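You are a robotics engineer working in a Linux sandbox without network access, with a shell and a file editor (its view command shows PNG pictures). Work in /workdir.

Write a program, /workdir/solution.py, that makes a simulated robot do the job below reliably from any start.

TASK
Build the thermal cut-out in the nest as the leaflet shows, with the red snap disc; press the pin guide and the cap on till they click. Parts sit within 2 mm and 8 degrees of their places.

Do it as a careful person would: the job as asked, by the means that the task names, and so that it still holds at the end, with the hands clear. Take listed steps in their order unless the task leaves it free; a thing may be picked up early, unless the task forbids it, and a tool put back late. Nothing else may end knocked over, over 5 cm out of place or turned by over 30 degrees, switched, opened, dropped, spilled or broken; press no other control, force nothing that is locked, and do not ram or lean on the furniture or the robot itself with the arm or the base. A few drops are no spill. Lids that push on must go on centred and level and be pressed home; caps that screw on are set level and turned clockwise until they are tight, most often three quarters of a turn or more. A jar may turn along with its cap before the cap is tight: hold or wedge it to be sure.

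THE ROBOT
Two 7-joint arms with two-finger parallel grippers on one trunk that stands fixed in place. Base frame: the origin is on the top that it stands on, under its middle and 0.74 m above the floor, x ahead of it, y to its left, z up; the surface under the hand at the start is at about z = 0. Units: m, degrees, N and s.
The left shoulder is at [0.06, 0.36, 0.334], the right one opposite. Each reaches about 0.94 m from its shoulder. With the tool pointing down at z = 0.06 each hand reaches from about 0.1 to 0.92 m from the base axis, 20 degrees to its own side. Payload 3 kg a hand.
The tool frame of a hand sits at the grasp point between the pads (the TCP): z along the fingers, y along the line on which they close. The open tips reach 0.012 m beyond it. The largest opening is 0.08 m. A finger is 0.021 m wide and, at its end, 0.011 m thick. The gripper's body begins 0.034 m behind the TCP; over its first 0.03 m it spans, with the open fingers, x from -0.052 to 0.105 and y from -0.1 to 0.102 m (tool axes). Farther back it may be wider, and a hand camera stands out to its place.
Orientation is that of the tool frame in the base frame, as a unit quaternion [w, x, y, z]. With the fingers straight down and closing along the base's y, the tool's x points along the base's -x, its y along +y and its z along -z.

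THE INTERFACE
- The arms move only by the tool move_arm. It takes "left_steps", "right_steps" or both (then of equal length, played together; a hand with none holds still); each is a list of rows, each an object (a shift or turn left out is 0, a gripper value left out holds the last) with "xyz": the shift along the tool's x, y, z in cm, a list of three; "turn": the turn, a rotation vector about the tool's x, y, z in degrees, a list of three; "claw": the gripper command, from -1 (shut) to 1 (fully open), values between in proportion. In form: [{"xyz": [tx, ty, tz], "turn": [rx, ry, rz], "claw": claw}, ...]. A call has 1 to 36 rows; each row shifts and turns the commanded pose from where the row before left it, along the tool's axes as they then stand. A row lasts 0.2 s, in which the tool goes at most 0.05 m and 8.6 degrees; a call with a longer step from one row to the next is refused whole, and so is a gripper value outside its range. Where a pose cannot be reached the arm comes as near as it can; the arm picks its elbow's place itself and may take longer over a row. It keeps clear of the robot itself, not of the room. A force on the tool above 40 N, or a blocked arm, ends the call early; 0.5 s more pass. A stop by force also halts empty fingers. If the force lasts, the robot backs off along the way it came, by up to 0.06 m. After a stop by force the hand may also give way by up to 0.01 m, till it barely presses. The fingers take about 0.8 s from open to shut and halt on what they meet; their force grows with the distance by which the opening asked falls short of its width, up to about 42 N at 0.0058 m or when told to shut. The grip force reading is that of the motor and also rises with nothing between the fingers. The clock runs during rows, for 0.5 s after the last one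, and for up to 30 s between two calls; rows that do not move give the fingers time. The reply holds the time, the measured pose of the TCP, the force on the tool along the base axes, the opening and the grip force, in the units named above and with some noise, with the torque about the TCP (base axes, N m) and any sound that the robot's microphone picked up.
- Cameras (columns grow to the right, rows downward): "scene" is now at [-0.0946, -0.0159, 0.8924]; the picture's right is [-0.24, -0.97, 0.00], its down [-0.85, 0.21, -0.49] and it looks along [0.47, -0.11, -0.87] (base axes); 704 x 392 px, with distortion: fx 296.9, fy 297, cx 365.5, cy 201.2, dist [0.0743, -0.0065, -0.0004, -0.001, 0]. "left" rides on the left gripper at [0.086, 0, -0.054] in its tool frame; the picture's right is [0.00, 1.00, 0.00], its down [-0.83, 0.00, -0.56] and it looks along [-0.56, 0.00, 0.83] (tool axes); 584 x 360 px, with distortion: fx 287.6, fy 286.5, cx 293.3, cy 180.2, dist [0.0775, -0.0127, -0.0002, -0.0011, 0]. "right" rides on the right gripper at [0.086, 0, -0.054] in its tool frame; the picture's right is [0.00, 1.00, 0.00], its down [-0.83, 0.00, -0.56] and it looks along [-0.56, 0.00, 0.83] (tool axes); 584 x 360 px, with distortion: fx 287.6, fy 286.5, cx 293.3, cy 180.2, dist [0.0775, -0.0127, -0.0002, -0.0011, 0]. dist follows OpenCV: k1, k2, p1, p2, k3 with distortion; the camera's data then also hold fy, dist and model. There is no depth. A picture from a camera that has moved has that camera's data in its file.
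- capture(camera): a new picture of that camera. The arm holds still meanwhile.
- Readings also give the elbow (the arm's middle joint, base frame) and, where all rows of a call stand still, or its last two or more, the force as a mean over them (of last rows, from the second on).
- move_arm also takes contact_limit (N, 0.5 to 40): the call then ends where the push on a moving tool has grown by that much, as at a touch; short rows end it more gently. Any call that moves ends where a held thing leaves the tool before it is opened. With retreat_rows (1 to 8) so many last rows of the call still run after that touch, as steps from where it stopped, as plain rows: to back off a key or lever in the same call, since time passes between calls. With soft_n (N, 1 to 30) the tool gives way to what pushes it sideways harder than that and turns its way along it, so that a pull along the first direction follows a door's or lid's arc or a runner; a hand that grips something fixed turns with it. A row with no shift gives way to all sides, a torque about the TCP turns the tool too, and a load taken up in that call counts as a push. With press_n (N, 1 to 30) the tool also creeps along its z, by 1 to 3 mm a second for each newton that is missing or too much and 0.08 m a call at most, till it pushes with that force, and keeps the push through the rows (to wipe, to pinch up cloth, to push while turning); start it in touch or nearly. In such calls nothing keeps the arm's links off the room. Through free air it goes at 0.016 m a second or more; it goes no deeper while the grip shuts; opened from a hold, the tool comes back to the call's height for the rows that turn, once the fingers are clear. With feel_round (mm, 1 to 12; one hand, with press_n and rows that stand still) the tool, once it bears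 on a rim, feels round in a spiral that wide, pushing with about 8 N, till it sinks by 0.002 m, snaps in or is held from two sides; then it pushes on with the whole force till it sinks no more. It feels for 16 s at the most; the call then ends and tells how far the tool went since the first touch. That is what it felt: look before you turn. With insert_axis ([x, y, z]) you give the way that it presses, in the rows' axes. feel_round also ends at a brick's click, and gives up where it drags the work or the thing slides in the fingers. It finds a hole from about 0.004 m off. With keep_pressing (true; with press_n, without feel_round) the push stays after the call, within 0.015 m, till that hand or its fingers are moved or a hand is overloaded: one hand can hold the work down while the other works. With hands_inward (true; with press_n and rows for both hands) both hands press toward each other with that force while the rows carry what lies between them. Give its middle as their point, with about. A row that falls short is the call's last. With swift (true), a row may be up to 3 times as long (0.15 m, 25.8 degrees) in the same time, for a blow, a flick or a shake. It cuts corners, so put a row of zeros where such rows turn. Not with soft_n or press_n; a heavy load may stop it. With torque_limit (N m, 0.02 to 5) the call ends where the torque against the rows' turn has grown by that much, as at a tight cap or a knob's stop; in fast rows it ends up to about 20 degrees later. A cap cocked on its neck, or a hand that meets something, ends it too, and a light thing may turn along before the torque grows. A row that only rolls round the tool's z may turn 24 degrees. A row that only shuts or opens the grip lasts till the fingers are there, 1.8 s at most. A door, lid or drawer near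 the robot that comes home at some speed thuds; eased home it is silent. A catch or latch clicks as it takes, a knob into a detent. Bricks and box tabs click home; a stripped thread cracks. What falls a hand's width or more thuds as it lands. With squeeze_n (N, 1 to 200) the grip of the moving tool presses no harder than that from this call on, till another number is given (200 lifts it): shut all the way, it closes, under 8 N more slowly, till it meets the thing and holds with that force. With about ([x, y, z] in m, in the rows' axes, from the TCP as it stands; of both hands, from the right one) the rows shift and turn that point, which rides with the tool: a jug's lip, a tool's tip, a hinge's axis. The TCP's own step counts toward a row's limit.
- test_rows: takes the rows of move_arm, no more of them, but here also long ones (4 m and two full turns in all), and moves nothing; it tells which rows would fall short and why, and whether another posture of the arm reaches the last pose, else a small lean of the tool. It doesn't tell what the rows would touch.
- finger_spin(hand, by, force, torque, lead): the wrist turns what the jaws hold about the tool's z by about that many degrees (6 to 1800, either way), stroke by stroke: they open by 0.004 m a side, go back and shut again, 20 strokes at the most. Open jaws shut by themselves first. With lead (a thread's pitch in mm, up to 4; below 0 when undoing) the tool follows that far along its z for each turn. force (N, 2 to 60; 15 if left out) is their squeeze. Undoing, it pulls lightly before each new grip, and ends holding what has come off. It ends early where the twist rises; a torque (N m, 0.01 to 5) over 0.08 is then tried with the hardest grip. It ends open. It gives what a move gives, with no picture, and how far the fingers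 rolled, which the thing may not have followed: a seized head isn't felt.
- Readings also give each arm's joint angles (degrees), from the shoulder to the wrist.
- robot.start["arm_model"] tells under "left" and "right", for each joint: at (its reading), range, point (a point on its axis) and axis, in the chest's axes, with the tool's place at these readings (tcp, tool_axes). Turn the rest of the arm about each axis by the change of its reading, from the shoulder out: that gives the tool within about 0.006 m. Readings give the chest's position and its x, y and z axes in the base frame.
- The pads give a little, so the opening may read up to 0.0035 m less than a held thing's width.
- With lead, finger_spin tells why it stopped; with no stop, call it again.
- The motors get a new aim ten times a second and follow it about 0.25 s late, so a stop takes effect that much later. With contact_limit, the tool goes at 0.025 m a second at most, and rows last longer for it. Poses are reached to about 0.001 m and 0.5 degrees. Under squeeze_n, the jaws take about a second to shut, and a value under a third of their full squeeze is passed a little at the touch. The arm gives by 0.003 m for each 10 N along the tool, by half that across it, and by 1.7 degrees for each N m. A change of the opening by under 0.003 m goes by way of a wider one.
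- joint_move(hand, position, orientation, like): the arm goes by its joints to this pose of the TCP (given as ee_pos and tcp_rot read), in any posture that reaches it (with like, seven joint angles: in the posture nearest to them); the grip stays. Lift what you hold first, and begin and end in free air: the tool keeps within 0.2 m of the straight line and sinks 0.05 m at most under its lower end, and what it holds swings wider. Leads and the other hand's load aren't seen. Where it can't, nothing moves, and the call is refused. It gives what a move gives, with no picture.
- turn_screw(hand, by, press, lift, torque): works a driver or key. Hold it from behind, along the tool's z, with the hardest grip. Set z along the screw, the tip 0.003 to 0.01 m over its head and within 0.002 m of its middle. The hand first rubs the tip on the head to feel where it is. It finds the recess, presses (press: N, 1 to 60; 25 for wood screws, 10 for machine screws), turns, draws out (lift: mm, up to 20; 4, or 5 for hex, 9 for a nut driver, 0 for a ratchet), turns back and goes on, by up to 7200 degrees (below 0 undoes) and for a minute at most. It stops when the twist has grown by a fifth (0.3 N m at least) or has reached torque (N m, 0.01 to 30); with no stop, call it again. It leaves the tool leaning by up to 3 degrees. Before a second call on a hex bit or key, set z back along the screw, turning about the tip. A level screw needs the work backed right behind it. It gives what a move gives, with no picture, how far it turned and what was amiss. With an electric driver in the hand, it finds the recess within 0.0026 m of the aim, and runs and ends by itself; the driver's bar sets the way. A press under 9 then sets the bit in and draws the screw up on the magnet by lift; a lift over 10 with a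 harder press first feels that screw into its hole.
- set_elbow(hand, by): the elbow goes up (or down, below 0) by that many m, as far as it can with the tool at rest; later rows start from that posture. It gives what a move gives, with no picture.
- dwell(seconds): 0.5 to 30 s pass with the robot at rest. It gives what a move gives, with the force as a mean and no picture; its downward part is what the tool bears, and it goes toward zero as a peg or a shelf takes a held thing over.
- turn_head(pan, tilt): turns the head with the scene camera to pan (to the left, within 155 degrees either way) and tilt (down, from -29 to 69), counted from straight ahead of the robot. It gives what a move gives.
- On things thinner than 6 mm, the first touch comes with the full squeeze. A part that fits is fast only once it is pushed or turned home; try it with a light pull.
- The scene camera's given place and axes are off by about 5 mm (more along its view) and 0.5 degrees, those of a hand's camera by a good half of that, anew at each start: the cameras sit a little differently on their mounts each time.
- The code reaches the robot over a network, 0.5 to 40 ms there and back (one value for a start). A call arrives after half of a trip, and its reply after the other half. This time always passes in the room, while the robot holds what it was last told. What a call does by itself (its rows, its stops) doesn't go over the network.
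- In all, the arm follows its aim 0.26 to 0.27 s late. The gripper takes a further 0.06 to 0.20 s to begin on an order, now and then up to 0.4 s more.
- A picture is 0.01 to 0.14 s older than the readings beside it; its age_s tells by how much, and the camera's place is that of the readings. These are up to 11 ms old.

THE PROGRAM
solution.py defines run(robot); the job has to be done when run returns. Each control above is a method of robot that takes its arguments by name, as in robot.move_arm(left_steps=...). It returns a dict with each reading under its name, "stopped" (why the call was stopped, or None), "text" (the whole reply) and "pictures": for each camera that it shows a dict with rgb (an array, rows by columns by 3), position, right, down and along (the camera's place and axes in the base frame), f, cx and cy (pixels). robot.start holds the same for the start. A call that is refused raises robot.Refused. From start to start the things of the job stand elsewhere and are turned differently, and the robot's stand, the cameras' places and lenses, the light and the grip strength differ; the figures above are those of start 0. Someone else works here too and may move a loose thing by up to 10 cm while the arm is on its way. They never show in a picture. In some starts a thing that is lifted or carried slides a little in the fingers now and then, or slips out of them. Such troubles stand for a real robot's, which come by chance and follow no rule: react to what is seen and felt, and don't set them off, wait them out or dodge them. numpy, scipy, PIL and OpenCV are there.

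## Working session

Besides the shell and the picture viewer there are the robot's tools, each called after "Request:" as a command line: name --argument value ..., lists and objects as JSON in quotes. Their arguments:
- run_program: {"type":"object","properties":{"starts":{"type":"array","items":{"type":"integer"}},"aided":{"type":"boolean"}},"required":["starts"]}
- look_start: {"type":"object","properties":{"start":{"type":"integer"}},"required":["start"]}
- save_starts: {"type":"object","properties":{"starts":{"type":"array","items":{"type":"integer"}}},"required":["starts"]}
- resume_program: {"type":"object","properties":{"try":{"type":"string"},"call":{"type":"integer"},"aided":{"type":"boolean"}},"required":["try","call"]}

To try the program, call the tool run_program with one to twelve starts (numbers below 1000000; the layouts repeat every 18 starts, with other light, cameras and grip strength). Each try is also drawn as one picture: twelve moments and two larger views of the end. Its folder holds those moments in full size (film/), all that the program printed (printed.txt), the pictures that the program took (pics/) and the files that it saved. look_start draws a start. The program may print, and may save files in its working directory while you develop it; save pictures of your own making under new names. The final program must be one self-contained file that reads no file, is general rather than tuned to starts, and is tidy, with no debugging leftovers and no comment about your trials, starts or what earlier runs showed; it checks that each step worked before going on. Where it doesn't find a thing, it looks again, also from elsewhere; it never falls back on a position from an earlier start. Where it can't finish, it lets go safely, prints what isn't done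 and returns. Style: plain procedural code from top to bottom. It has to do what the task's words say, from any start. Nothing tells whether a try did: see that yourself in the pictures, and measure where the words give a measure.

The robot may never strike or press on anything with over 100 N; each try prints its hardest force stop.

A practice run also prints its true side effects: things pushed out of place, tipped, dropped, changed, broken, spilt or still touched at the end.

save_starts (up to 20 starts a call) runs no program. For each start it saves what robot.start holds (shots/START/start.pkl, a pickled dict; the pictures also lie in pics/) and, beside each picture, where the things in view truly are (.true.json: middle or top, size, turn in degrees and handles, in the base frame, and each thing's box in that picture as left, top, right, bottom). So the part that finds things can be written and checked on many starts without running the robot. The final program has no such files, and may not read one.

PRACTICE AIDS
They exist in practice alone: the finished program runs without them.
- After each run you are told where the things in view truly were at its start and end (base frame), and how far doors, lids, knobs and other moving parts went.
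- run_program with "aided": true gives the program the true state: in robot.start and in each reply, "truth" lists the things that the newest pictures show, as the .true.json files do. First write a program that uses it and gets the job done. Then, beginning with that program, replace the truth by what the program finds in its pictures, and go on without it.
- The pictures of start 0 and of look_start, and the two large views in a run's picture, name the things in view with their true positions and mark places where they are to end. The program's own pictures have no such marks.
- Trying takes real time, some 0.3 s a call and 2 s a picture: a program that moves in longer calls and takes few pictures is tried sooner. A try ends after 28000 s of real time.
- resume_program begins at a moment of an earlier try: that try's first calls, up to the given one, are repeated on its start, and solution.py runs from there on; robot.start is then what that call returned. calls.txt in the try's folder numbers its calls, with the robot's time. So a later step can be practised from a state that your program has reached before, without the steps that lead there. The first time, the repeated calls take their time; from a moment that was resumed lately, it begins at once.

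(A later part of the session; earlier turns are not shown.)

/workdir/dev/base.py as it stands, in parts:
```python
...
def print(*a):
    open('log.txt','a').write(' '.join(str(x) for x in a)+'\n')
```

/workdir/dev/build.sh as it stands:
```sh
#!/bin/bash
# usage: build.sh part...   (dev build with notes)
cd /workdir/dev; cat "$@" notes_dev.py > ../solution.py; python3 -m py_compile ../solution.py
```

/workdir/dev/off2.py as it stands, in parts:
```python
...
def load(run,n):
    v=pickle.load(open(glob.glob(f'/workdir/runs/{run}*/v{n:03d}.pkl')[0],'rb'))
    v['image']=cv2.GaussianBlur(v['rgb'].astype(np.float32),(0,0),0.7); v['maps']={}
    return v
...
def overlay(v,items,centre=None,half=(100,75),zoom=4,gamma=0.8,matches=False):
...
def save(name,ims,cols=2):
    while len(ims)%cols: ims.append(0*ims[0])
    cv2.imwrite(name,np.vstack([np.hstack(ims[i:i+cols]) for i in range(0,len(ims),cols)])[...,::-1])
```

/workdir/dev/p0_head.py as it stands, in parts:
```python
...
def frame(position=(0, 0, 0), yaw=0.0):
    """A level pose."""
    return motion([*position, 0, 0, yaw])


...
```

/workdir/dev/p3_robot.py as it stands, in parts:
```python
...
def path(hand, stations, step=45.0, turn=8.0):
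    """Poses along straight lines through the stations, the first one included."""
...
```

```bash
cd /workdir; grep "\] X" runs/032*/log.txt | cut -d' ' -f4-
```

```text
X 0 -26 -75 [  65.44 -229.22   16.76  -75.     26.  ] 0.056* 0.056* 0.056* 0.056* 0.056* 0.046*
X 0 -26 -82 [  67.27 -228.84   16.76  -82.     26.  ] 0.052* 0.052* 0.052* 0.052* 0.046* 0.043
X 0 -26 -89 [  69.13 -228.7    16.76  -89.     26.  ] 0.052* 0.055* 0.056* 0.045* 0.044 0.044P
X 0 -26 -96 [  71.   -228.78   16.76  -96.     26.  ] 0.049* 0.048* 0.045* 0.043* 0.04 0.039P
X 0 -26 -103 [  72.84 -229.09   16.76 -103.     26.  ] 0.046* 0.045* 0.042* 0.04* 0.039 0.036
X 0 -26 -110 [  74.63 -229.62   16.76 -110.     26.  ] 0.045* 0.043* 0.04* 0.039* 0.037* 0.034
X 0 -30 -75 [  65.25 -228.5    16.98  -75.     30.  ] 0.055* 0.055* 0.055* 0.053* 0.053 0.046
X 0 -30 -82 [  67.17 -228.11   16.98  -82.     30.  ] 0.052* 0.052* 0.05* 0.05P 0.044P 0.043P
X 0 -30 -89 [  69.12 -227.95   16.98  -89.     30.  ] 0.051* 0.049 0.046P 0.046P 0.046P 0.044P
X 0 -30 -96 [  71.08 -228.04   16.98  -96.     30.  ] 0.049* 0.046 0.045P 0.042P 0.04P 0.043P
X 0 -30 -103 [  73.01 -228.36   16.98 -103.     30.  ] 0.046* 0.045* 0.042 0.04P 0.037P 0.036P
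X 0 -30 -110 [  74.89 -228.92   16.98 -110.     30.  ] 0.045* 0.042* 0.04* 0.039 0.036P 0.034P
X travel True [103.7, 13.9, -15.2, 135.3, 6.8, 31.3, -11.8]
X 1 -26 -75 [  65.44 -229.22   16.76  -75.     26.  ] 0.087* 0.086* 0.084* 0.082* 0.08* 0.079*
X 1 -26 -82 [  67.27 -228.84   16.76  -82.     26.  ] 0.086* 0.084* 0.083* 0.081* 0.08* 0.078P
X 1 -26 -89 [  69.13 -228.7    16.76  -89.     26.  ] 0.085* 0.083* 0.081* 0.08* 0.079P 0.077P
X 1 -26 -96 [  71.   -228.78   16.76  -96.     26.  ] 0.077* 0.076* 0.076* 0.071* 0.071P 0.069P
X 1 -26 -103 [  72.84 -229.09   16.76 -103.     26.  ] 0.078* 0.077* 0.076* 0.076* 0.074 0.073P
X 1 -26 -110 [  74.63 -229.62   16.76 -110.     26.  ] 0.094* 0.078* 0.077* 0.076* 0.074* 0.074
X 1 -30 -75 [  65.25 -228.5    16.98  -75.     30.  ] 0.088* 0.086* 0.084* 0.082* 0.08 0.079P
X 1 -30 -82 [  67.17 -228.11   16.98  -82.     30.  ] 0.087* 0.085* 0.083P* 0.081P 0.079P 0.077P
X 1 -30 -89 [  69.12 -227.95   16.98  -89.     30.  ] 0.085* 0.084 0.082P 0.081P 0.079P 0.077P
X 1 -30 -96 [  71.08 -228.04   16.98  -96.     30.  ] 0.084* 0.082 0.082P 0.08P 0.078P 0.076P
X 1 -30 -103 [  73.01 -228.36   16.98 -103.     30.  ] 0.074* 0.073* 0.072 ok 0.067P 0.074P
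X 1 -30 -110 [  74.89 -228.92   16.98 -110.     30.  ] 0.085* 0.074* 0.073* 0.072P ok ok
X travel True [103.7, 13.9, -15.2, 135.3, 6.8, 31.3, -11.8]
```

```bash
cd /workdir; cat > dev/rep2.py <<'E'
import re,sys
t=open(f'/workdir/runs/{sys.argv[1]}/replies.txt').read()
parts=re.split(r'\n(?=\d+ [a-z_]+ \{)',t)
a,b=int(sys.argv[2]),int(sys.argv[3]); h=sys.argv[4]; last=None
for p in parts:
    L=p.split('\n'); n=int(L[0].split()[0])
    if not a<=n<=b: continue
    d=dict(l.split(': ',1) for l in L[1:] if ': ' in l)
    if h+'_ee_pos' in d:
        pos=eval(d[h+'_ee_pos'])
        if last is None or max(abs(x-y) for x,y in zip(pos,last))>0.01: print(n,L[0].split()[1],d[h+'_ee_pos'],'E',d[h+'_elbow'],'J',d[h+'_joint angles'])
        last=pos
E
python3 dev/rep2.py 031_start116 330 580 left; echo; grep -n "plan aside\|not gripped\|gripped" runs/018_start8/log.txt | cut -c1-140 | head; python3 -c "
import pickle,numpy as np
np.set_printoptions(precision=3,suppress=True)
d=pickle.load(open('shots/8/start.pkl','rb'))
for k,v in d['arm_model']['left'].items(): print(k,np.array(v).tolist())
print(d['chest position'],d['chest axes'])"
```

```text
331 move_arm [0.1994, 0.0444, 0.0501] E [0.1555, 0.2556, 0.6283] J [34.2, 11.9, 23.1, 162.1, -36.1, 8.8, 2.6]
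332 move_arm [0.199, 0.0445, 0.0356] E [0.1673, 0.2382, 0.6182] J [40.0, 15.3, 15.9, 160.4, -43.4, 6.8, 8.7]
334 move_arm [0.1992, 0.0432, 0.0659] E [0.14, 0.272, 0.6348] J [27.9, 7.9, 31.9, 163.6, -25.7, 10.8, -5.0]
389 move_arm [0.0762, -0.1462, 0.1275] E [0.1873, 0.213, 0.6006] J [27.3, 26.5, 58.6, 133.9, -38.2, 38.2, 19.8]
393 move_arm [0.0745, -0.231, 0.0559] E [0.1922, 0.1274, 0.5284] J [52.7, 40.6, 26.3, 116.6, -109.4, 3.9, 81.5]
394 move_arm [0.0739, -0.2311, 0.0364] E [0.2002, 0.1223, 0.5092] J [51.5, 44.1, 27.8, 114.8, -114.3, 5.7, 84.6]
400 move_arm [0.0728, -0.2333, 0.0229] E [0.2111, 0.1188, 0.4966] J [50.3, 47.1, 29.5, 113.2, -118.5, 7.5, 87.0]
403 move_arm [0.0722, -0.2335, 0.0459] E [0.1953, 0.1261, 0.5161] J [52.2, 42.8, 27.4, 115.1, -113.4, 5.1, 84.5]
456 move_arm [0.0805, -0.1455, 0.1293] E [0.1861, 0.2165, 0.601] J [26.8, 25.5, 58.4, 134.6, -36.9, 36.9, 17.1]
460 move_arm [0.072, -0.2326, 0.0574] E [0.1879, 0.1276, 0.525] J [53.3, 40.6, 26.0, 116.0, -111.6, 3.5, 83.9]
461 move_arm [0.0724, -0.2325, 0.0366] E [0.1993, 0.1213, 0.5065] J [51.7, 44.4, 27.9, 114.2, -116.7, 5.5, 86.9]
465 move_arm [0.0714, -0.2339, 0.0227] E [0.2045, 0.1139, 0.4999] J [51.1, 46.9, 28.9, 113.0, -118.9, 7.1, 88.4]
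471 move_arm [0.0724, -0.2332, 0.0468] E [0.1883, 0.1211, 0.5213] J [53.4, 42.2, 26.1, 115.0, -113.6, 4.5, 85.3]
524 move_arm [0.0803, -0.1444, 0.1309] E [0.1799, 0.2202, 0.5998] J [27.5, 24.6, 57.9, 134.6, -35.5, 37.2, 16.4]
528 move_arm [0.0723, -0.2321, 0.0579] E [0.1754, 0.1262, 0.5279] J [57.0, 39.5, 21.9, 115.6, -111.1, 1.1, 84.4]
529 move_arm [0.072, -0.2311, 0.0373] E [0.1884, 0.1186, 0.5135] J [54.7, 43.2, 24.7, 113.9, -116.6, 3.5, 87.7]
533 move_arm [0.072, -0.233, 0.0223] E [0.1957, 0.113, 0.5012] J [53.7, 45.9, 26.2, 112.6, -119.1, 5.6, 89.8]
540 move_arm [0.0725, -0.2328, 0.0459] E [0.1854, 0.1226, 0.5199] J [54.4, 42.0, 25.0, 114.8, -113.5, 3.7, 86.2]
554 move_arm [0.0545, -0.1441, 0.1288] E [0.2277, 0.2178, 0.5751] J [20.5, 35.1, 67.9, 133.4, -50.2, 43.6, 43.9]
558 move_arm [0.0683, -0.2302, 0.0568] E [0.2196, 0.1441, 0.5205] J [41.5, 43.9, 41.9, 120.6, -111.2, 21.6, 92.2]
559 move_arm [0.0673, -0.2306, 0.0371] E [0.226, 0.1341, 0.5011] J [42.2, 47.0, 41.2, 119.0, -114.7, 22.7, 94.4]
563 move_arm [0.0679, -0.2312, 0.0183] E [0.2306, 0.1254, 0.4891] J [42.9, 50.0, 40.6, 117.5, -117.6, 23.9, 96.4]
568 move_arm [0.1713, -0.1721, 0.0296] E [0.3649, 0.2535, 0.3838] J [5.8, 75.1, 65.2, 115.3, -51.6, 53.0, -83.3]
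569 move_arm [0.1729, -0.1711, 0.0167] E [0.3669, 0.2509, 0.3758] J [6.5, 75.8, 63.9, 114.5, -52.2, 52.4, -84.2]
571 move_arm [0.173, -0.1715, 0.0466] E [0.3655, 0.258, 0.3927] J [4.9, 73.5, 66.7, 116.1, -50.1, 54.0, -83.6]
573 move_arm [0.3583, 0.4222, 0.3563] E [-0.0538, 0.1757, 0.578] J [-47.6, -53.4, 29.6, 154.2, 24.0, 77.1, -34.8]
578 move_arm [0.1576, -0.1699, 0.1286] E [-0.0282, 0.1686, 0.5859] J [-46.3, -29.1, 126.7, 127.6, 37.5, 40.4, -127.3]

110:[192 136s 388w] plan aside body right [ 68.35 120.83  15.41 176.31  12.  ] to [260.   130.08   0.   -53.69   0.  ] cost 2.58
122:[218 187s 427w] gripped body opening 39.50 [ 0.39 -0.31 -0.37 -0.07  0.06 -0.01]
130:[240 209s 454w] gripped body opening 39.00 [ 0.5   0.12 -0.4   0.31 -0.15  0.23]
147:[288 263s 522w] gripped terminal opening 10.90 [ 0.1  -0.12 -0.2   0.02 -0.32  0.06]
154:[307 283s 550w] plan aside terminal left [  67.29 -232.58   16.98  -80.21   30.  ] to [ 160.   -149.92    0.    179.79    0.  ] cost 5.1
161:[328 307s 572w] gripped terminal opening 10.90 [ 0.32  0.2   0.02 -0.1   0.14  0.11]
169:[353 345s 615w] gripped terminal opening 10.70 [-0.14  0.11  0.7   0.11 -0.34 -0.04]
183:[385 385s 661w] gripped bridge opening 6.60 [-0.42  0.25  0.3  -0.1  -0.24 -0.02]
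196:[417 421s 709w] gripped guide opening 45.30 [ 0.09 -0.44 -0.3   0.08 -0.31 -0.22]
212:[456 470s 775w] gripped disc opening 28.30 [-0.34  0.28  0.2   0.11  0.    0.  ]
at [5.53, -12.81, 9.82, 135.8, 2.59, 56.86, 13.69]
range [[-164.0, 164.0], [-99.0, 99.0], [-164.0, 164.0], [6.0, 174.0], [-164.0, 164.0], [-33.0, 179.0], [-209.0, 119.0]]
point [[0.06, 0.36, 0.0], [0.06, 0.36, 0.0], [-0.0097, 0.3667, 0.3082], [0.0678, 0.3451, 0.3262], [0.4231, 0.2548, 0.1852], [0.4231, 0.2548, 0.1852], [0.5086, 0.2339, 0.0782]]
axis [[0.0, 0.0, -1.0], [0.0963, 0.9954, 0.0], [0.2207, -0.0214, -0.9751], [0.2604, 0.9648, 0.0378], [-0.8135, 0.1981, 0.5468], [0.2366, 0.9716, -0.0001], [0.0, 0.0001, 1.0]]
slides [False, False, False, False, False, False, False]
tcp [0.5086, 0.2339, -0.0218]
tool_axes [[-1.0, 0.0, 0.0], [0.0, 1.0, -0.0001], [0.0, -0.0001, -1.0]]
[-0.0001, -0.0001, 0.3339] [[1.0, 0.0, 0.0], [0.0, 1.0, 0.0], [0.0, 0.0, 1.0]]
```

```bash
cd /workdir; sed -n '/^\[80[0-9] /,/^\[876 /p' runs/031_start116/log.txt | grep -v "settled\|  test" | cut -c1-160; python3 - <<'E'
import sys; sys.path.insert(0,'dev')
from off2 import *
ims=[]
for n,p in ((818,(174.33,120.94,0)),(849,(173.88,120.05,0)),(863,(176,121,0))):
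    v=load('031_start116',n); ims.append(overlay(v,[('cap',frame(p))],half=(100,75),zoom=2)); 
    print([t['centre'] for t in v['truth'] if 'cap' in t['name']])
for n in (818,849,863):
    v=load('031_start116',n); ims.append(overlay(v,[],centre=(175,121,0),half=(100,75),zoom=2)); 
save('m1.png',ims,3)
E
```

```text
[804 648s 915w] placed disc [ 199.8    10.36   42.   -119.82    0.  ] [-0.08 -0.15  0.    0.    0.   -0.  ] 0.85
[808 652s 921w] plan cap right [176.2  120.43  15.1  135.     0.  ] cost 0.83
[813 661s 927w]    seen cap [176.67 120.47   0.    -0.     0.  ] moved 0.47 score 0.55 0.55
[818 665s 930w] hover cap [174.33 120.94   0.    -0.     0.  ] [-2.34  0.46  0.    0.    0.    0.  ] 0.36
[825 673s 934w] gripped cap opening 40.20 [-0.13 -0.38  0.1  -0.04 -0.11  0.18]
[830 677s 938w] held cap opening 40.20 sag 2.00 0.48
[830 677s 938w]    truth cap [ 0.92 -1.04  0.4 ] tilt 0 yaw -0.13
[833 684s 942w] set down cap [-0.21 -0.16  0.1  -0.11  0.04  0.18]
[839 690s 947w] plan cap right [174.33 120.94  15.1  135.     0.  ] cost 0.93
[844 698s 953w]    seen cap [176.44 119.5    0.    -0.     0.  ] moved 2.56 score 0.54 0.54
[849 702s 955w] hover cap [173.88 120.05   0.    -0.     0.  ] [-2.57  0.55  0.    0.    0.    0.  ] 0.34
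[853 707s 962w] plan cap right [176.44 119.5   15.1   75.     0.  ] cost 1.28
[858 715s 966w]    seen cap [175.49 119.15   0.    -0.     0.  ] moved 1.01 score 0.62 0.62
[863 719s 970w] hover cap [175.71 119.61   0.    -0.     0.  ] [0.22 0.45 0.   0.   0.   0.  ] 0.68
[870 727s 974w] gripped cap opening 39.90 [-0.25  0.19 -0.   -0.02 -0.16 -0.05]
[875 732s 979w] held cap opening 39.90 sag -0.50 0.55
[875 732s 979w]    truth cap [ 0.56  0.39 -0.3 ] tilt 0 yaw -0.29
[875 732s 979w] carrier [ 0.12 -0.26  0.    0.    0.    0.22] 0.62
[883 742s 988w] lowered [0. 0.] [-0.56  0.73 -4.5   0.04 -0.09 -0.27] [-0.3, -0.3, 0.9]
[884 743s 989w] lowered [0. 0.] [-0.56  0.73 -4.4   0.04 -0.09 -0.42] [-0.2, 0.3, 0.8]
[893 754s 997w]    sound: heard snap
[893 754s 997w] pressed cap right 15 [-0.3   0.06 -0.3   0.12  0.19  0.27] [-2.1, -4.7, 16.3] True
[898 759s 1000w] placed cap [200.17  10.37  42.    60.38   0.  ] [-0.09 -0.61  0.    0.    0.    0.  ] 0.67
[900 764s 1003w] end
[[0.176, 0.121, 0.006]]
[[0.176, 0.12, 0.006]]
[[0.176, 0.12, 0.006]]
```

View /workdir/m1.png

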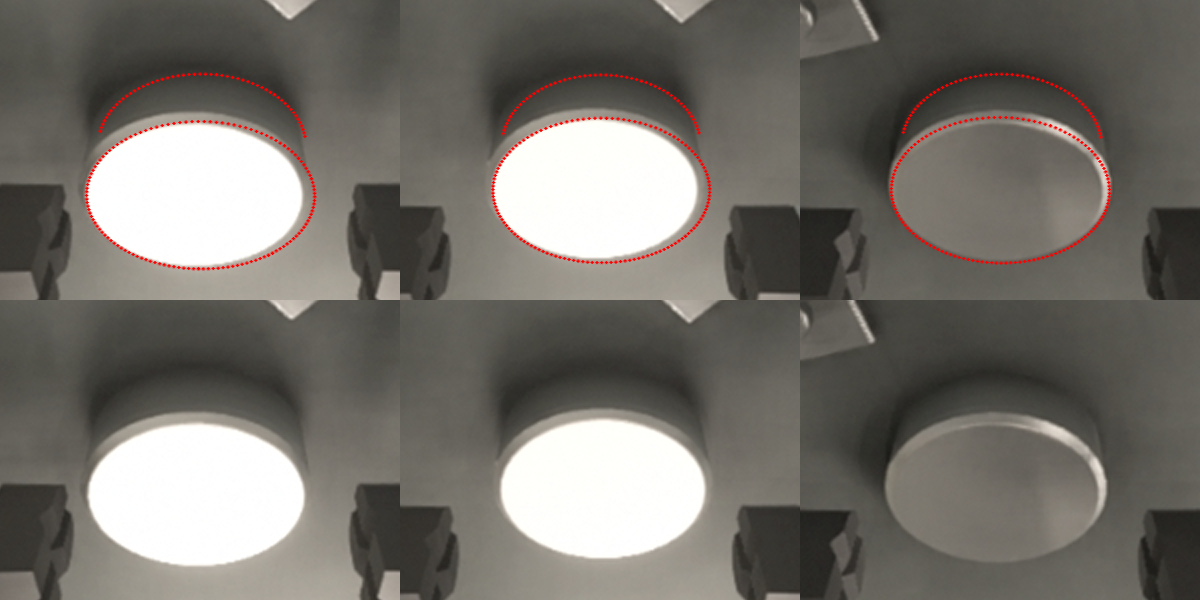

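```bash
cd /workdir; ls dev runs | head -120; wc -l dev/p*.py; cat dev/b.sh
```

```text
dev:
b.sh
base.py
bd.sh
build.sh
crop.py
drop_dev.py
e1.py
e10.py
e11.py
e12.py
e2.py
e3.py
e4.py
e5.py
e6.py
e7.py
e8.py
e9.py
endtruth.py
fitdim.py
flip_dev.py
mont.py
notes_dev.py
off.py
off2.py
p0_head.py
p1_vision.py
p2_find.py
p2b_fallen.py
p3_robot.py
p4_calib.py
p4_routes.py
p5_task.py
rep.py
rep2.py
sol_014.py
sol_018.py
sum.py
t1.py
t10.py
t11.py
t12.py
t13.py
t14.py
t15.py
t16.py
t17.py
t18.py
t19.py
t2.py
t20.py
t21.py
t22.py
t23.py
t24.py
t3.py
t3b.py
t4.py
t5.py
t6.py
t7.py
t8.py
t9.py
tries.py

runs:
002_start1
003_start1
004_start0
005_start0
006_start18
006_start19
006_start20
006_start21
006_start22
006_start23
007_start24
007_start25
007_start26
007_start27
007_start28
007_start29
007_start30
007_start31
007_start32
007_start33
007_start34
007_start35
008_start0
009_start0
010_start0
011_start0
012_start0
013_start0
014_start1
014_start2
014_start3
014_start4
014_start5
014_start8
015_start8
016_start8
017_start0
018_start1
018_start12
018_start14
018_start16
018_start4
018_start6
018_start8
018_start9
019_start4
020_start4
021_start4
022_start4
023_start4
024_start15
024_start17
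  138 dev/p0_head.py
  191 dev/p1_vision.py
  236 dev/p2_find.py
  102 dev/p2b_fallen.py
  136 dev/p3_robot.py
   21 dev/p4_calib.py
  233 dev/p4_routes.py
  605 dev/p5_task.py
 1662 total
#!/bin/bash
/workdir/dev/build.sh p0_head.py p1_vision.py p2_find.py p2b_fallen.py p3_robot.py p4_routes.py p5_task.py
```

```bash
cd /workdir; cat dev/p0_head.py dev/p1_vision.py
```

```text
"""Assemble the thermal cut-out in its nest.

Order: ceramic body, two terminal blocks, contact bridge, pin guide, red snap disc, sensing cap.
Lengths are in mm and angles in degrees; a pose is a 4 x 4 matrix in the robot's base frame.
"""
import itertools

import cv2
import numpy as np
from scipy.spatial.transform import Rotation


# ---------------------------------------------------------------- geometry

def frame(position=(0, 0, 0), yaw=0.0):
    """A level pose."""
    return motion([*position, 0, 0, yaw])


def motion(step):
    """The pose given by a shift and a rotation vector."""
    pose = np.eye(4)
    pose[:3, :3] = Rotation.from_rotvec(step[3:6], degrees=True).as_matrix()
    pose[:3, 3] = step[:3]
    return pose


def difference(start, end):
    """Shift and rotation vector from one pose to another, in the axes of the first."""
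    step = invert(start) @ end
    return np.r_[step[:3, 3], Rotation.from_matrix(step[:3, :3]).as_rotvec(degrees=True)]


def invert(pose):
    return np.linalg.inv(pose)


def apply(pose, points):
    return np.asarray(points, float) @ pose[:3, :3].T + pose[:3, 3]


def shifted(pose, shift):
    """The pose moved along the base axes."""
    return frame(shift) @ pose


def yaw_of(pose):
    return np.degrees(np.arctan2(-pose[0, 1], pose[1, 1]))


def heading_of(pose):
    """The yaw of a pose that may be tipped, taken from the more level of its x and y axes."""
    return yaw_of(pose) if abs(pose[2, 1]) <= abs(pose[2, 0]) else yaw_of(pose @ frame(yaw=90)) - 90


def wrap(angle, period=360.0):
    return (angle + period / 2) % period - period / 2


def apart(pose, other):
    """Distance between two poses across the table."""
    return np.linalg.norm(pose[:2, 3] - other[:2, 3])


# ---------------------------------------------------------------- shapes of the parts

def box(x0, x1, y0, y1, z0, z1, solid=True):
    return solid, 'box', (min(x0, x1), max(x0, x1), min(y0, y1), max(y0, y1), z0, z1)


def cylinder(x, y, radius, z0, z1, solid=True):
    return solid, 'cylinder', (x, y, radius, z0, z1)


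def half_body(s):
    return [box(-22.9, 22.9, s * 13.1, s * 19.9, 6, 18), box(-6.8, 6.8, s * 5.9, s * 12.6, 6, 15.7),
            box(17.1, 22.9, s * 4.7, s * 13.1, 6, 18), box(-17.1, -22.9, s * 4.7, s * 13.1, 6, 18),
            cylinder(s * 18.5, s * 16.1, 1.9, 18, 20.5)]


SHAPES = {
    'nest': [box(-55, 55, -40, 40, 0, 21), box(-34.8, 34.8, -20.8, 20.8, 16, 21, False)],
    'body': [box(-33.9, 33.9, -19.9, 19.9, 0, 6)] + half_body(1) + half_body(-1),
    'terminal': [box(2.1, 11.9, -5.9, 5.9, 0, 12), box(-5, 2.1, -4, 4, 0, 8),
                 box(-11.8, -5, -5.9, 5.9, 0, 6), cylinder(7, 0, 3.4, 12, 14)],
    'bridge': [box(-15.9, 15.9, -4.9, 4.9, 0, 2.9), cylinder(0, 0, 3.9, 2.9, 12.8)],
    'guide': [box(-22.9, 22.9, -19.9, 19.9, 0, 8), cylinder(0, 0, 18.3, 8, 12.5),
              cylinder(0, 0, 15.5, 8, 12.5, False), cylinder(0, 0, 4.9, 0, 8, False),
              cylinder(18.5, 16.2, 2.6, 0, 8, False), cylinder(-18.5, -16.2, 2.6, 0, 8, False)],
    'disc': [cylinder(0, 0, 15, 0, 8), cylinder(0, 0, 10.4, 7, 8, False)],
    'cap': [cylinder(0, 0, 20.4, 0, 11.7)],
}
SHAPES['spare disc'] = SHAPES['disc']

# The turn after which a part looks the same again; 0 for a round one.
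PERIOD = {'nest': 180, 'body': 180, 'terminal': 360, 'bridge': 180, 'guide': 180,
          'disc': 0, 'cap': 0, 'spare disc': 0}


def inside(shape, points):
    x, y, z = points[..., 0], points[..., 1], points[..., 2]
    result = np.zeros(x.shape, bool)
    for solid, form, d in shape:
        hit = (z > d[-2]) & (z < d[-1])
        if form == 'box':
            hit &= (x > d[0]) & (x < d[1]) & (y > d[2]) & (y < d[3])
        else:
            hit &= (x - d[0]) ** 2 + (y - d[1]) ** 2 < d[2] ** 2
        result = result | hit if solid else result & ~hit
    return result


def creases(shape):
    """Points about 1 mm apart on the sharp edges of a shape, with the edges' directions."""
    axes, rows = np.eye(3), []
    for _, form, d in shape:
        if form == 'cylinder':
            angle = np.linspace(0, 2 * np.pi, 2 * int(3.2 * d[2]), endpoint=False)
            out = np.c_[np.cos(angle), np.sin(angle), 0 * angle]
            for z in d[3:]:
                rows.append(np.c_[out * d[2] + [d[0], d[1], z], np.cross(axes[2], out), out, 0 * out + axes[2]])
            continue
        limits = np.reshape(d, (3, 2))
        for a, b, c in ((0, 1, 2), (1, 2, 0), (2, 0, 1)):
            count = int(limits[a, 1] - limits[a, 0] - 1)
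            for i, j in ((0, 0), (0, 1), (1, 0), (1, 1)):
                points = np.zeros((max(count, 0), 3))
                points[:, a] = limits[a].mean() + np.arange(len(points)) - (count - 1) / 2
                points[:, b], points[:, c] = limits[b, i], limits[c, j]
                rows.append(np.c_[points, np.tile(axes[[a, b, c]].ravel(), (len(points), 1))])
    rows = np.vstack(rows)
    filled = sum(inside(shape, rows[:, :3] + i * rows[:, 6:9] + j * rows[:, 9:]).astype(int)
                 for i in (-0.15, 0.15) for j in (-0.15, 0.15))
    return rows[filled % 2 == 1, :6]


EDGES = {kind: creases(shape) for kind, shape in SHAPES.items()}


# ---------------------------------------------------------------- pictures and edge fitting

def camera_pose(picture):
    pose = frame(1000 * np.asarray(picture['position']))
    pose[:3, :3] = Rotation.from_matrix(np.c_[picture['right'], picture['down'], picture['along']]).as_matrix()
    return pose


def make_view(picture, camera):
    """A picture together with its camera's pose and lens."""
    return {'image': cv2.GaussianBlur(picture['rgb'].astype(np.float32), (0, 0), 0.7), 'camera': camera,
            'focal': np.array([picture['f'], picture.get('fy', picture['f'])]),
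            'centre': np.array([picture['cx'], picture['cy']]),
            'distortion': picture.get('dist', np.zeros(5)), 'blockers': [], 'maps': {}}


def project(view, points, camera=None):
    local = apply(invert(view['camera'] if camera is None else camera), points)
    x, y = (np.clip(local[..., i] / np.maximum(local[..., 2], 1.0), -1.6, 1.6) for i in (0, 1))
    k1, k2, p1, p2, k3 = view['distortion']
    r2 = x * x + y * y
    gain = 1 + r2 * (k1 + r2 * (k2 + r2 * k3))
    bent = np.stack([x * gain + 2 * p1 * x * y + p2 * (r2 + 2 * x * x),
                     y * gain + p1 * (r2 + 2 * y * y) + 2 * p2 * x * y], -1)
    return bent * view['focal'] + view['centre']


def in_picture(view, pixels, border=4):
    size = np.array(view['image'].shape[1::-1])
    return ((pixels >= border) & (pixels < size - 1 - border)).all(-1)


def sample(image, pixels):
    """Interpolated values of an image at a two-dimensional array of places."""
    pixels = pixels.astype(np.float32)
    return cv2.remap(image, pixels[..., 0], pixels[..., 1], cv2.INTER_LINEAR, borderMode=cv2.BORDER_REPLICATE)


def hidden(view, points, blockers):
    """Which points have one of the (shape, pose) pairs between them and the camera."""
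    rays = view['camera'][:3, 3] - points
    rays /= np.linalg.norm(rays, axis=1)[:, None]
    result = np.zeros(len(points), bool)
    for shape, pose in blockers:
        back = invert(pose)
        steps = np.r_[np.arange(0.5, 12, 0.8), np.arange(12, 64, 2.0)]
        result |= inside(shape, apply(back, points)[:, None] + (rays @ pose[:3, :3])[:, None] * steps[:, None]).any(1)
    return result


def behind_fingers(view, points):
    """Which points the camera cannot see because of its own hand's fingers."""
    eye = apply(invert(view['tool']), view['camera'][:3, 3])
    rays = apply(invert(view['tool']), points) - eye
    rays[np.abs(rays) < 1e-6] = 1e-6
    result = np.zeros(points.shape[:-1], bool)
    for low, high in view['fingers']:
        a, b = (low - eye) / rays, (high - eye) / rays
        enter, leave = np.minimum(a, b).max(-1), np.maximum(a, b).min(-1)
        result |= (enter < leave) & (enter < 1)
    return result


def visible_edges(view, kind, pose, stride=1):
    """The visible edge points of a part (in its own frame), their pixels and the edges' normals there."""
    edges = EDGES[kind][::stride]
    points = apply(pose, edges[:, :3])
    pixels = project(view, points)
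    keep = in_picture(view, pixels) & ~behind_fingers(view, points)
    keep[keep] = ~hidden(view, points[keep], [(SHAPES[kind], pose)] + view['blockers'])
    edges, pixels = edges[keep], pixels[keep]
    along = project(view, apply(pose, edges[:, :3] + 0.1 * edges[:, 3:])) - pixels
    along /= np.linalg.norm(along, axis=1)[:, None] + 1e-9
    return edges[:, :3], pixels, np.c_[-along[:, 1], along[:, 0]]


def millimetres_per_pixel(view, pose):
    return np.linalg.norm(view['camera'][:3, 3] - pose[:3, 3]) / view['focal'][0]


def edge_maps(view, blur):
    """How clearly each pixel lies on an edge, for eight directions of the edge's normal."""
    if blur not in view['maps']:
        image = np.log(view['image'] + 20)
        if blur > 1:
            image = cv2.GaussianBlur(image, (0, 0), 0.5 * blur)
        gx, gy = (cv2.Sobel(image, cv2.CV_32F, *order) * blur / 8 for order in ((1, 0), (0, 1)))
        xx, xy, yy = (gx * gx).sum(2), (gx * gy).sum(2), (gy * gy).sum(2)
        across = [np.sqrt(np.maximum(np.cos(a) ** 2 * xx + np.sin(2 * a) * xy + np.sin(a) ** 2 * yy, 0))
                  for a in np.arange(8) * np.pi / 8]
        across = np.array(across, np.float32)
        strength = np.maximum(across - np.roll(across, 4, axis=0), 0)
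        view['maps'][blur] = strength / (strength + 0.06)
    return view['maps'][blur]


def search(view, kind, pose, reach, turn, keep=3):
    """The best matches for a part within a reach and a turn of the given pose, on a grid."""
    scale = millimetres_per_pixel(view, pose)
    blur = int(np.clip(round(1.0 / scale), 1, 3))
    maps, step = edge_maps(view, blur), scale * blur
    line = np.arange(-np.ceil(reach / step), np.ceil(reach / step) + 1) * step
    shifts = np.stack(np.meshgrid(line, line), -1).reshape(-1, 2)
    radius = np.linalg.norm(EDGES[kind][:, :2], axis=1).max()
    turn = min(turn, PERIOD[kind] / 2)
    yaws = np.linspace(-turn, turn, 1 + 2 * int(np.ceil(np.radians(turn) * radius / (1.6 * step))))
    found = []
    for yaw in yaws:
        turned = pose @ frame(yaw=yaw)
        points, pixels, normals = visible_edges(view, kind, turned, 1 + len(EDGES[kind]) // 320)
        if len(points) < 15:
            continue
        points = apply(turned, points)
        slope = np.stack([project(view, points + axis) - pixels for axis in np.eye(3)[:2]])
        places = np.rint(pixels + np.tensordot(shifts, slope, 1)).astype(int)
        direction = np.rint(np.arctan2(normals[:, 1], normals[:, 0]) / (np.pi / 8)).astype(int) % 8
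        scores = maps[direction, places[..., 1].clip(0, maps.shape[1] - 1),
                      places[..., 0].clip(0, maps.shape[2] - 1)].mean(1)
        found.append((scores.max(), yaw, shifted(turned, [*shifts[scores.argmax()], 0])))
    best = []
    for score, yaw, candidate in sorted(found, key=lambda f: -f[0]):
        if len(best) < keep and score > 0.7 * max(f[0] for f in found) and all(abs(wrap(yaw - other, PERIOD[kind])) > 20 for other, _ in best):
            best.append((yaw, candidate))
    return [candidate for _, candidate in best]


def match_edges(view, kind, pose, reach):
    """Pairs the model's visible edge points with the picture's edges within a reach in pixels."""
    points, pixels, normals = visible_edges(view, kind, pose)
    if len(points) == 0:
        return points, pixels, normals, np.zeros(0), np.zeros(0)
    steps = np.arange(-reach - 1, reach + 1.01, 0.25)
    lines = pixels[:, None] + steps[:, None] * normals[:, None]
    along = np.c_[normals[:, 1], -normals[:, 0]][:, None]
    profiles = [sample(view['image'], lines + k * along) for k in (-1, 0, 1)]
    profile = sum(profiles) / 3
    slope = np.linalg.norm(profile[:, 6:] - profile[:, :-6], axis=2)
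    sideways = np.linalg.norm(profiles[2] - profiles[0], axis=2)[:, 3:-3]
    contrast = np.maximum(slope - 0.5 * sideways, 0) / (profile[:, 3:-3].mean(2) + 20)
    peaks = (slope[:, 1:-1] >= slope[:, :-2]) & (slope[:, 1:-1] > slope[:, 2:])
    merit = peaks * np.sqrt(contrast[:, 1:-1]) * np.exp(-0.5 * (steps[4:-4] / (0.6 * reach)) ** 2)
    row, best = np.arange(len(points)), merit.argmax(1) + 1
    before, peak, after = slope[row, best - 1], slope[row, best], slope[row, best + 1]
    offset = steps[best + 3] + 0.25 * np.clip((before - after) / (2 * (before - 2 * peak + after) - 1e-9), -0.5, 0.5)
    weight = (merit.max(1) > 0) * contrast[row, best] ** 2 / (contrast[row, best] ** 2 + 0.08 ** 2)
    return points, pixels + offset[:, None] * normals, normals, weight, offset


def robust_step(residuals, weights, sigmas, so_far, width):
    """One Gauss-Newton step that discounts outliers; sigmas tell how far each unknown may be from its start."""
    size = len(sigmas)
    base = residuals(np.zeros(size))
    slope = np.stack([(residuals(0.01 * axis) - base) / 0.01 for axis in np.eye(size)], 1)
    prior, step = np.diag(1 / np.square(sigmas)), np.zeros(size)
    for _ in range(6):
        trust = weights / (1 + ((base + slope @ step) / width) ** 2)
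        step = -np.linalg.solve(slope.T @ (slope * trust[:, None]) + prior, slope.T @ (trust * base) + prior @ so_far)
    return step


def edge_score(view, kind, pose):
    """The share of a part's visible edges that the picture bears out at this pose."""
    _, _, _, weight, offset = match_edges(view, kind, pose, 2)
    return float(np.sum(weight * np.exp(-0.5 * (offset / 0.8) ** 2)) / max(len(weight), 30))


def refine(view, kind, pose, sigmas=None, reaches=(4, 3, 2, 2)):
    """Fits a part's pose to the picture's edges. By default the part stays level at its height."""
    if sigmas is None:
        sigmas = (20, 20, 0, 0, 0, 20 if PERIOD[kind] else 0)
    free = np.eye(6)[np.flatnonzero(sigmas)]
    total = np.zeros(len(free))
    for reach in reaches:
        points, targets, normals, weights, _ = match_edges(view, kind, pose, reach)
        if weights.sum() < 5:
            break

        def residuals(step):
            return ((project(view, apply(pose @ motion(step @ free), points)) - targets) * normals).sum(1)

        step = robust_step(residuals, weights, free @ sigmas, total, 0.25 * reach)
        pose, total = pose @ motion(step @ free), total + step
    return pose, edge_score(view, kind, pose)


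def locate(view, kind, pose, reach, turn):
    """Pose and score of the best fit of a level part near the given pose."""
    fits = [refine(view, kind, start) for start in search(view, kind, pose, reach, turn)]
    return max(fits, key=lambda fit: fit[1], default=(pose, 0.0))
```

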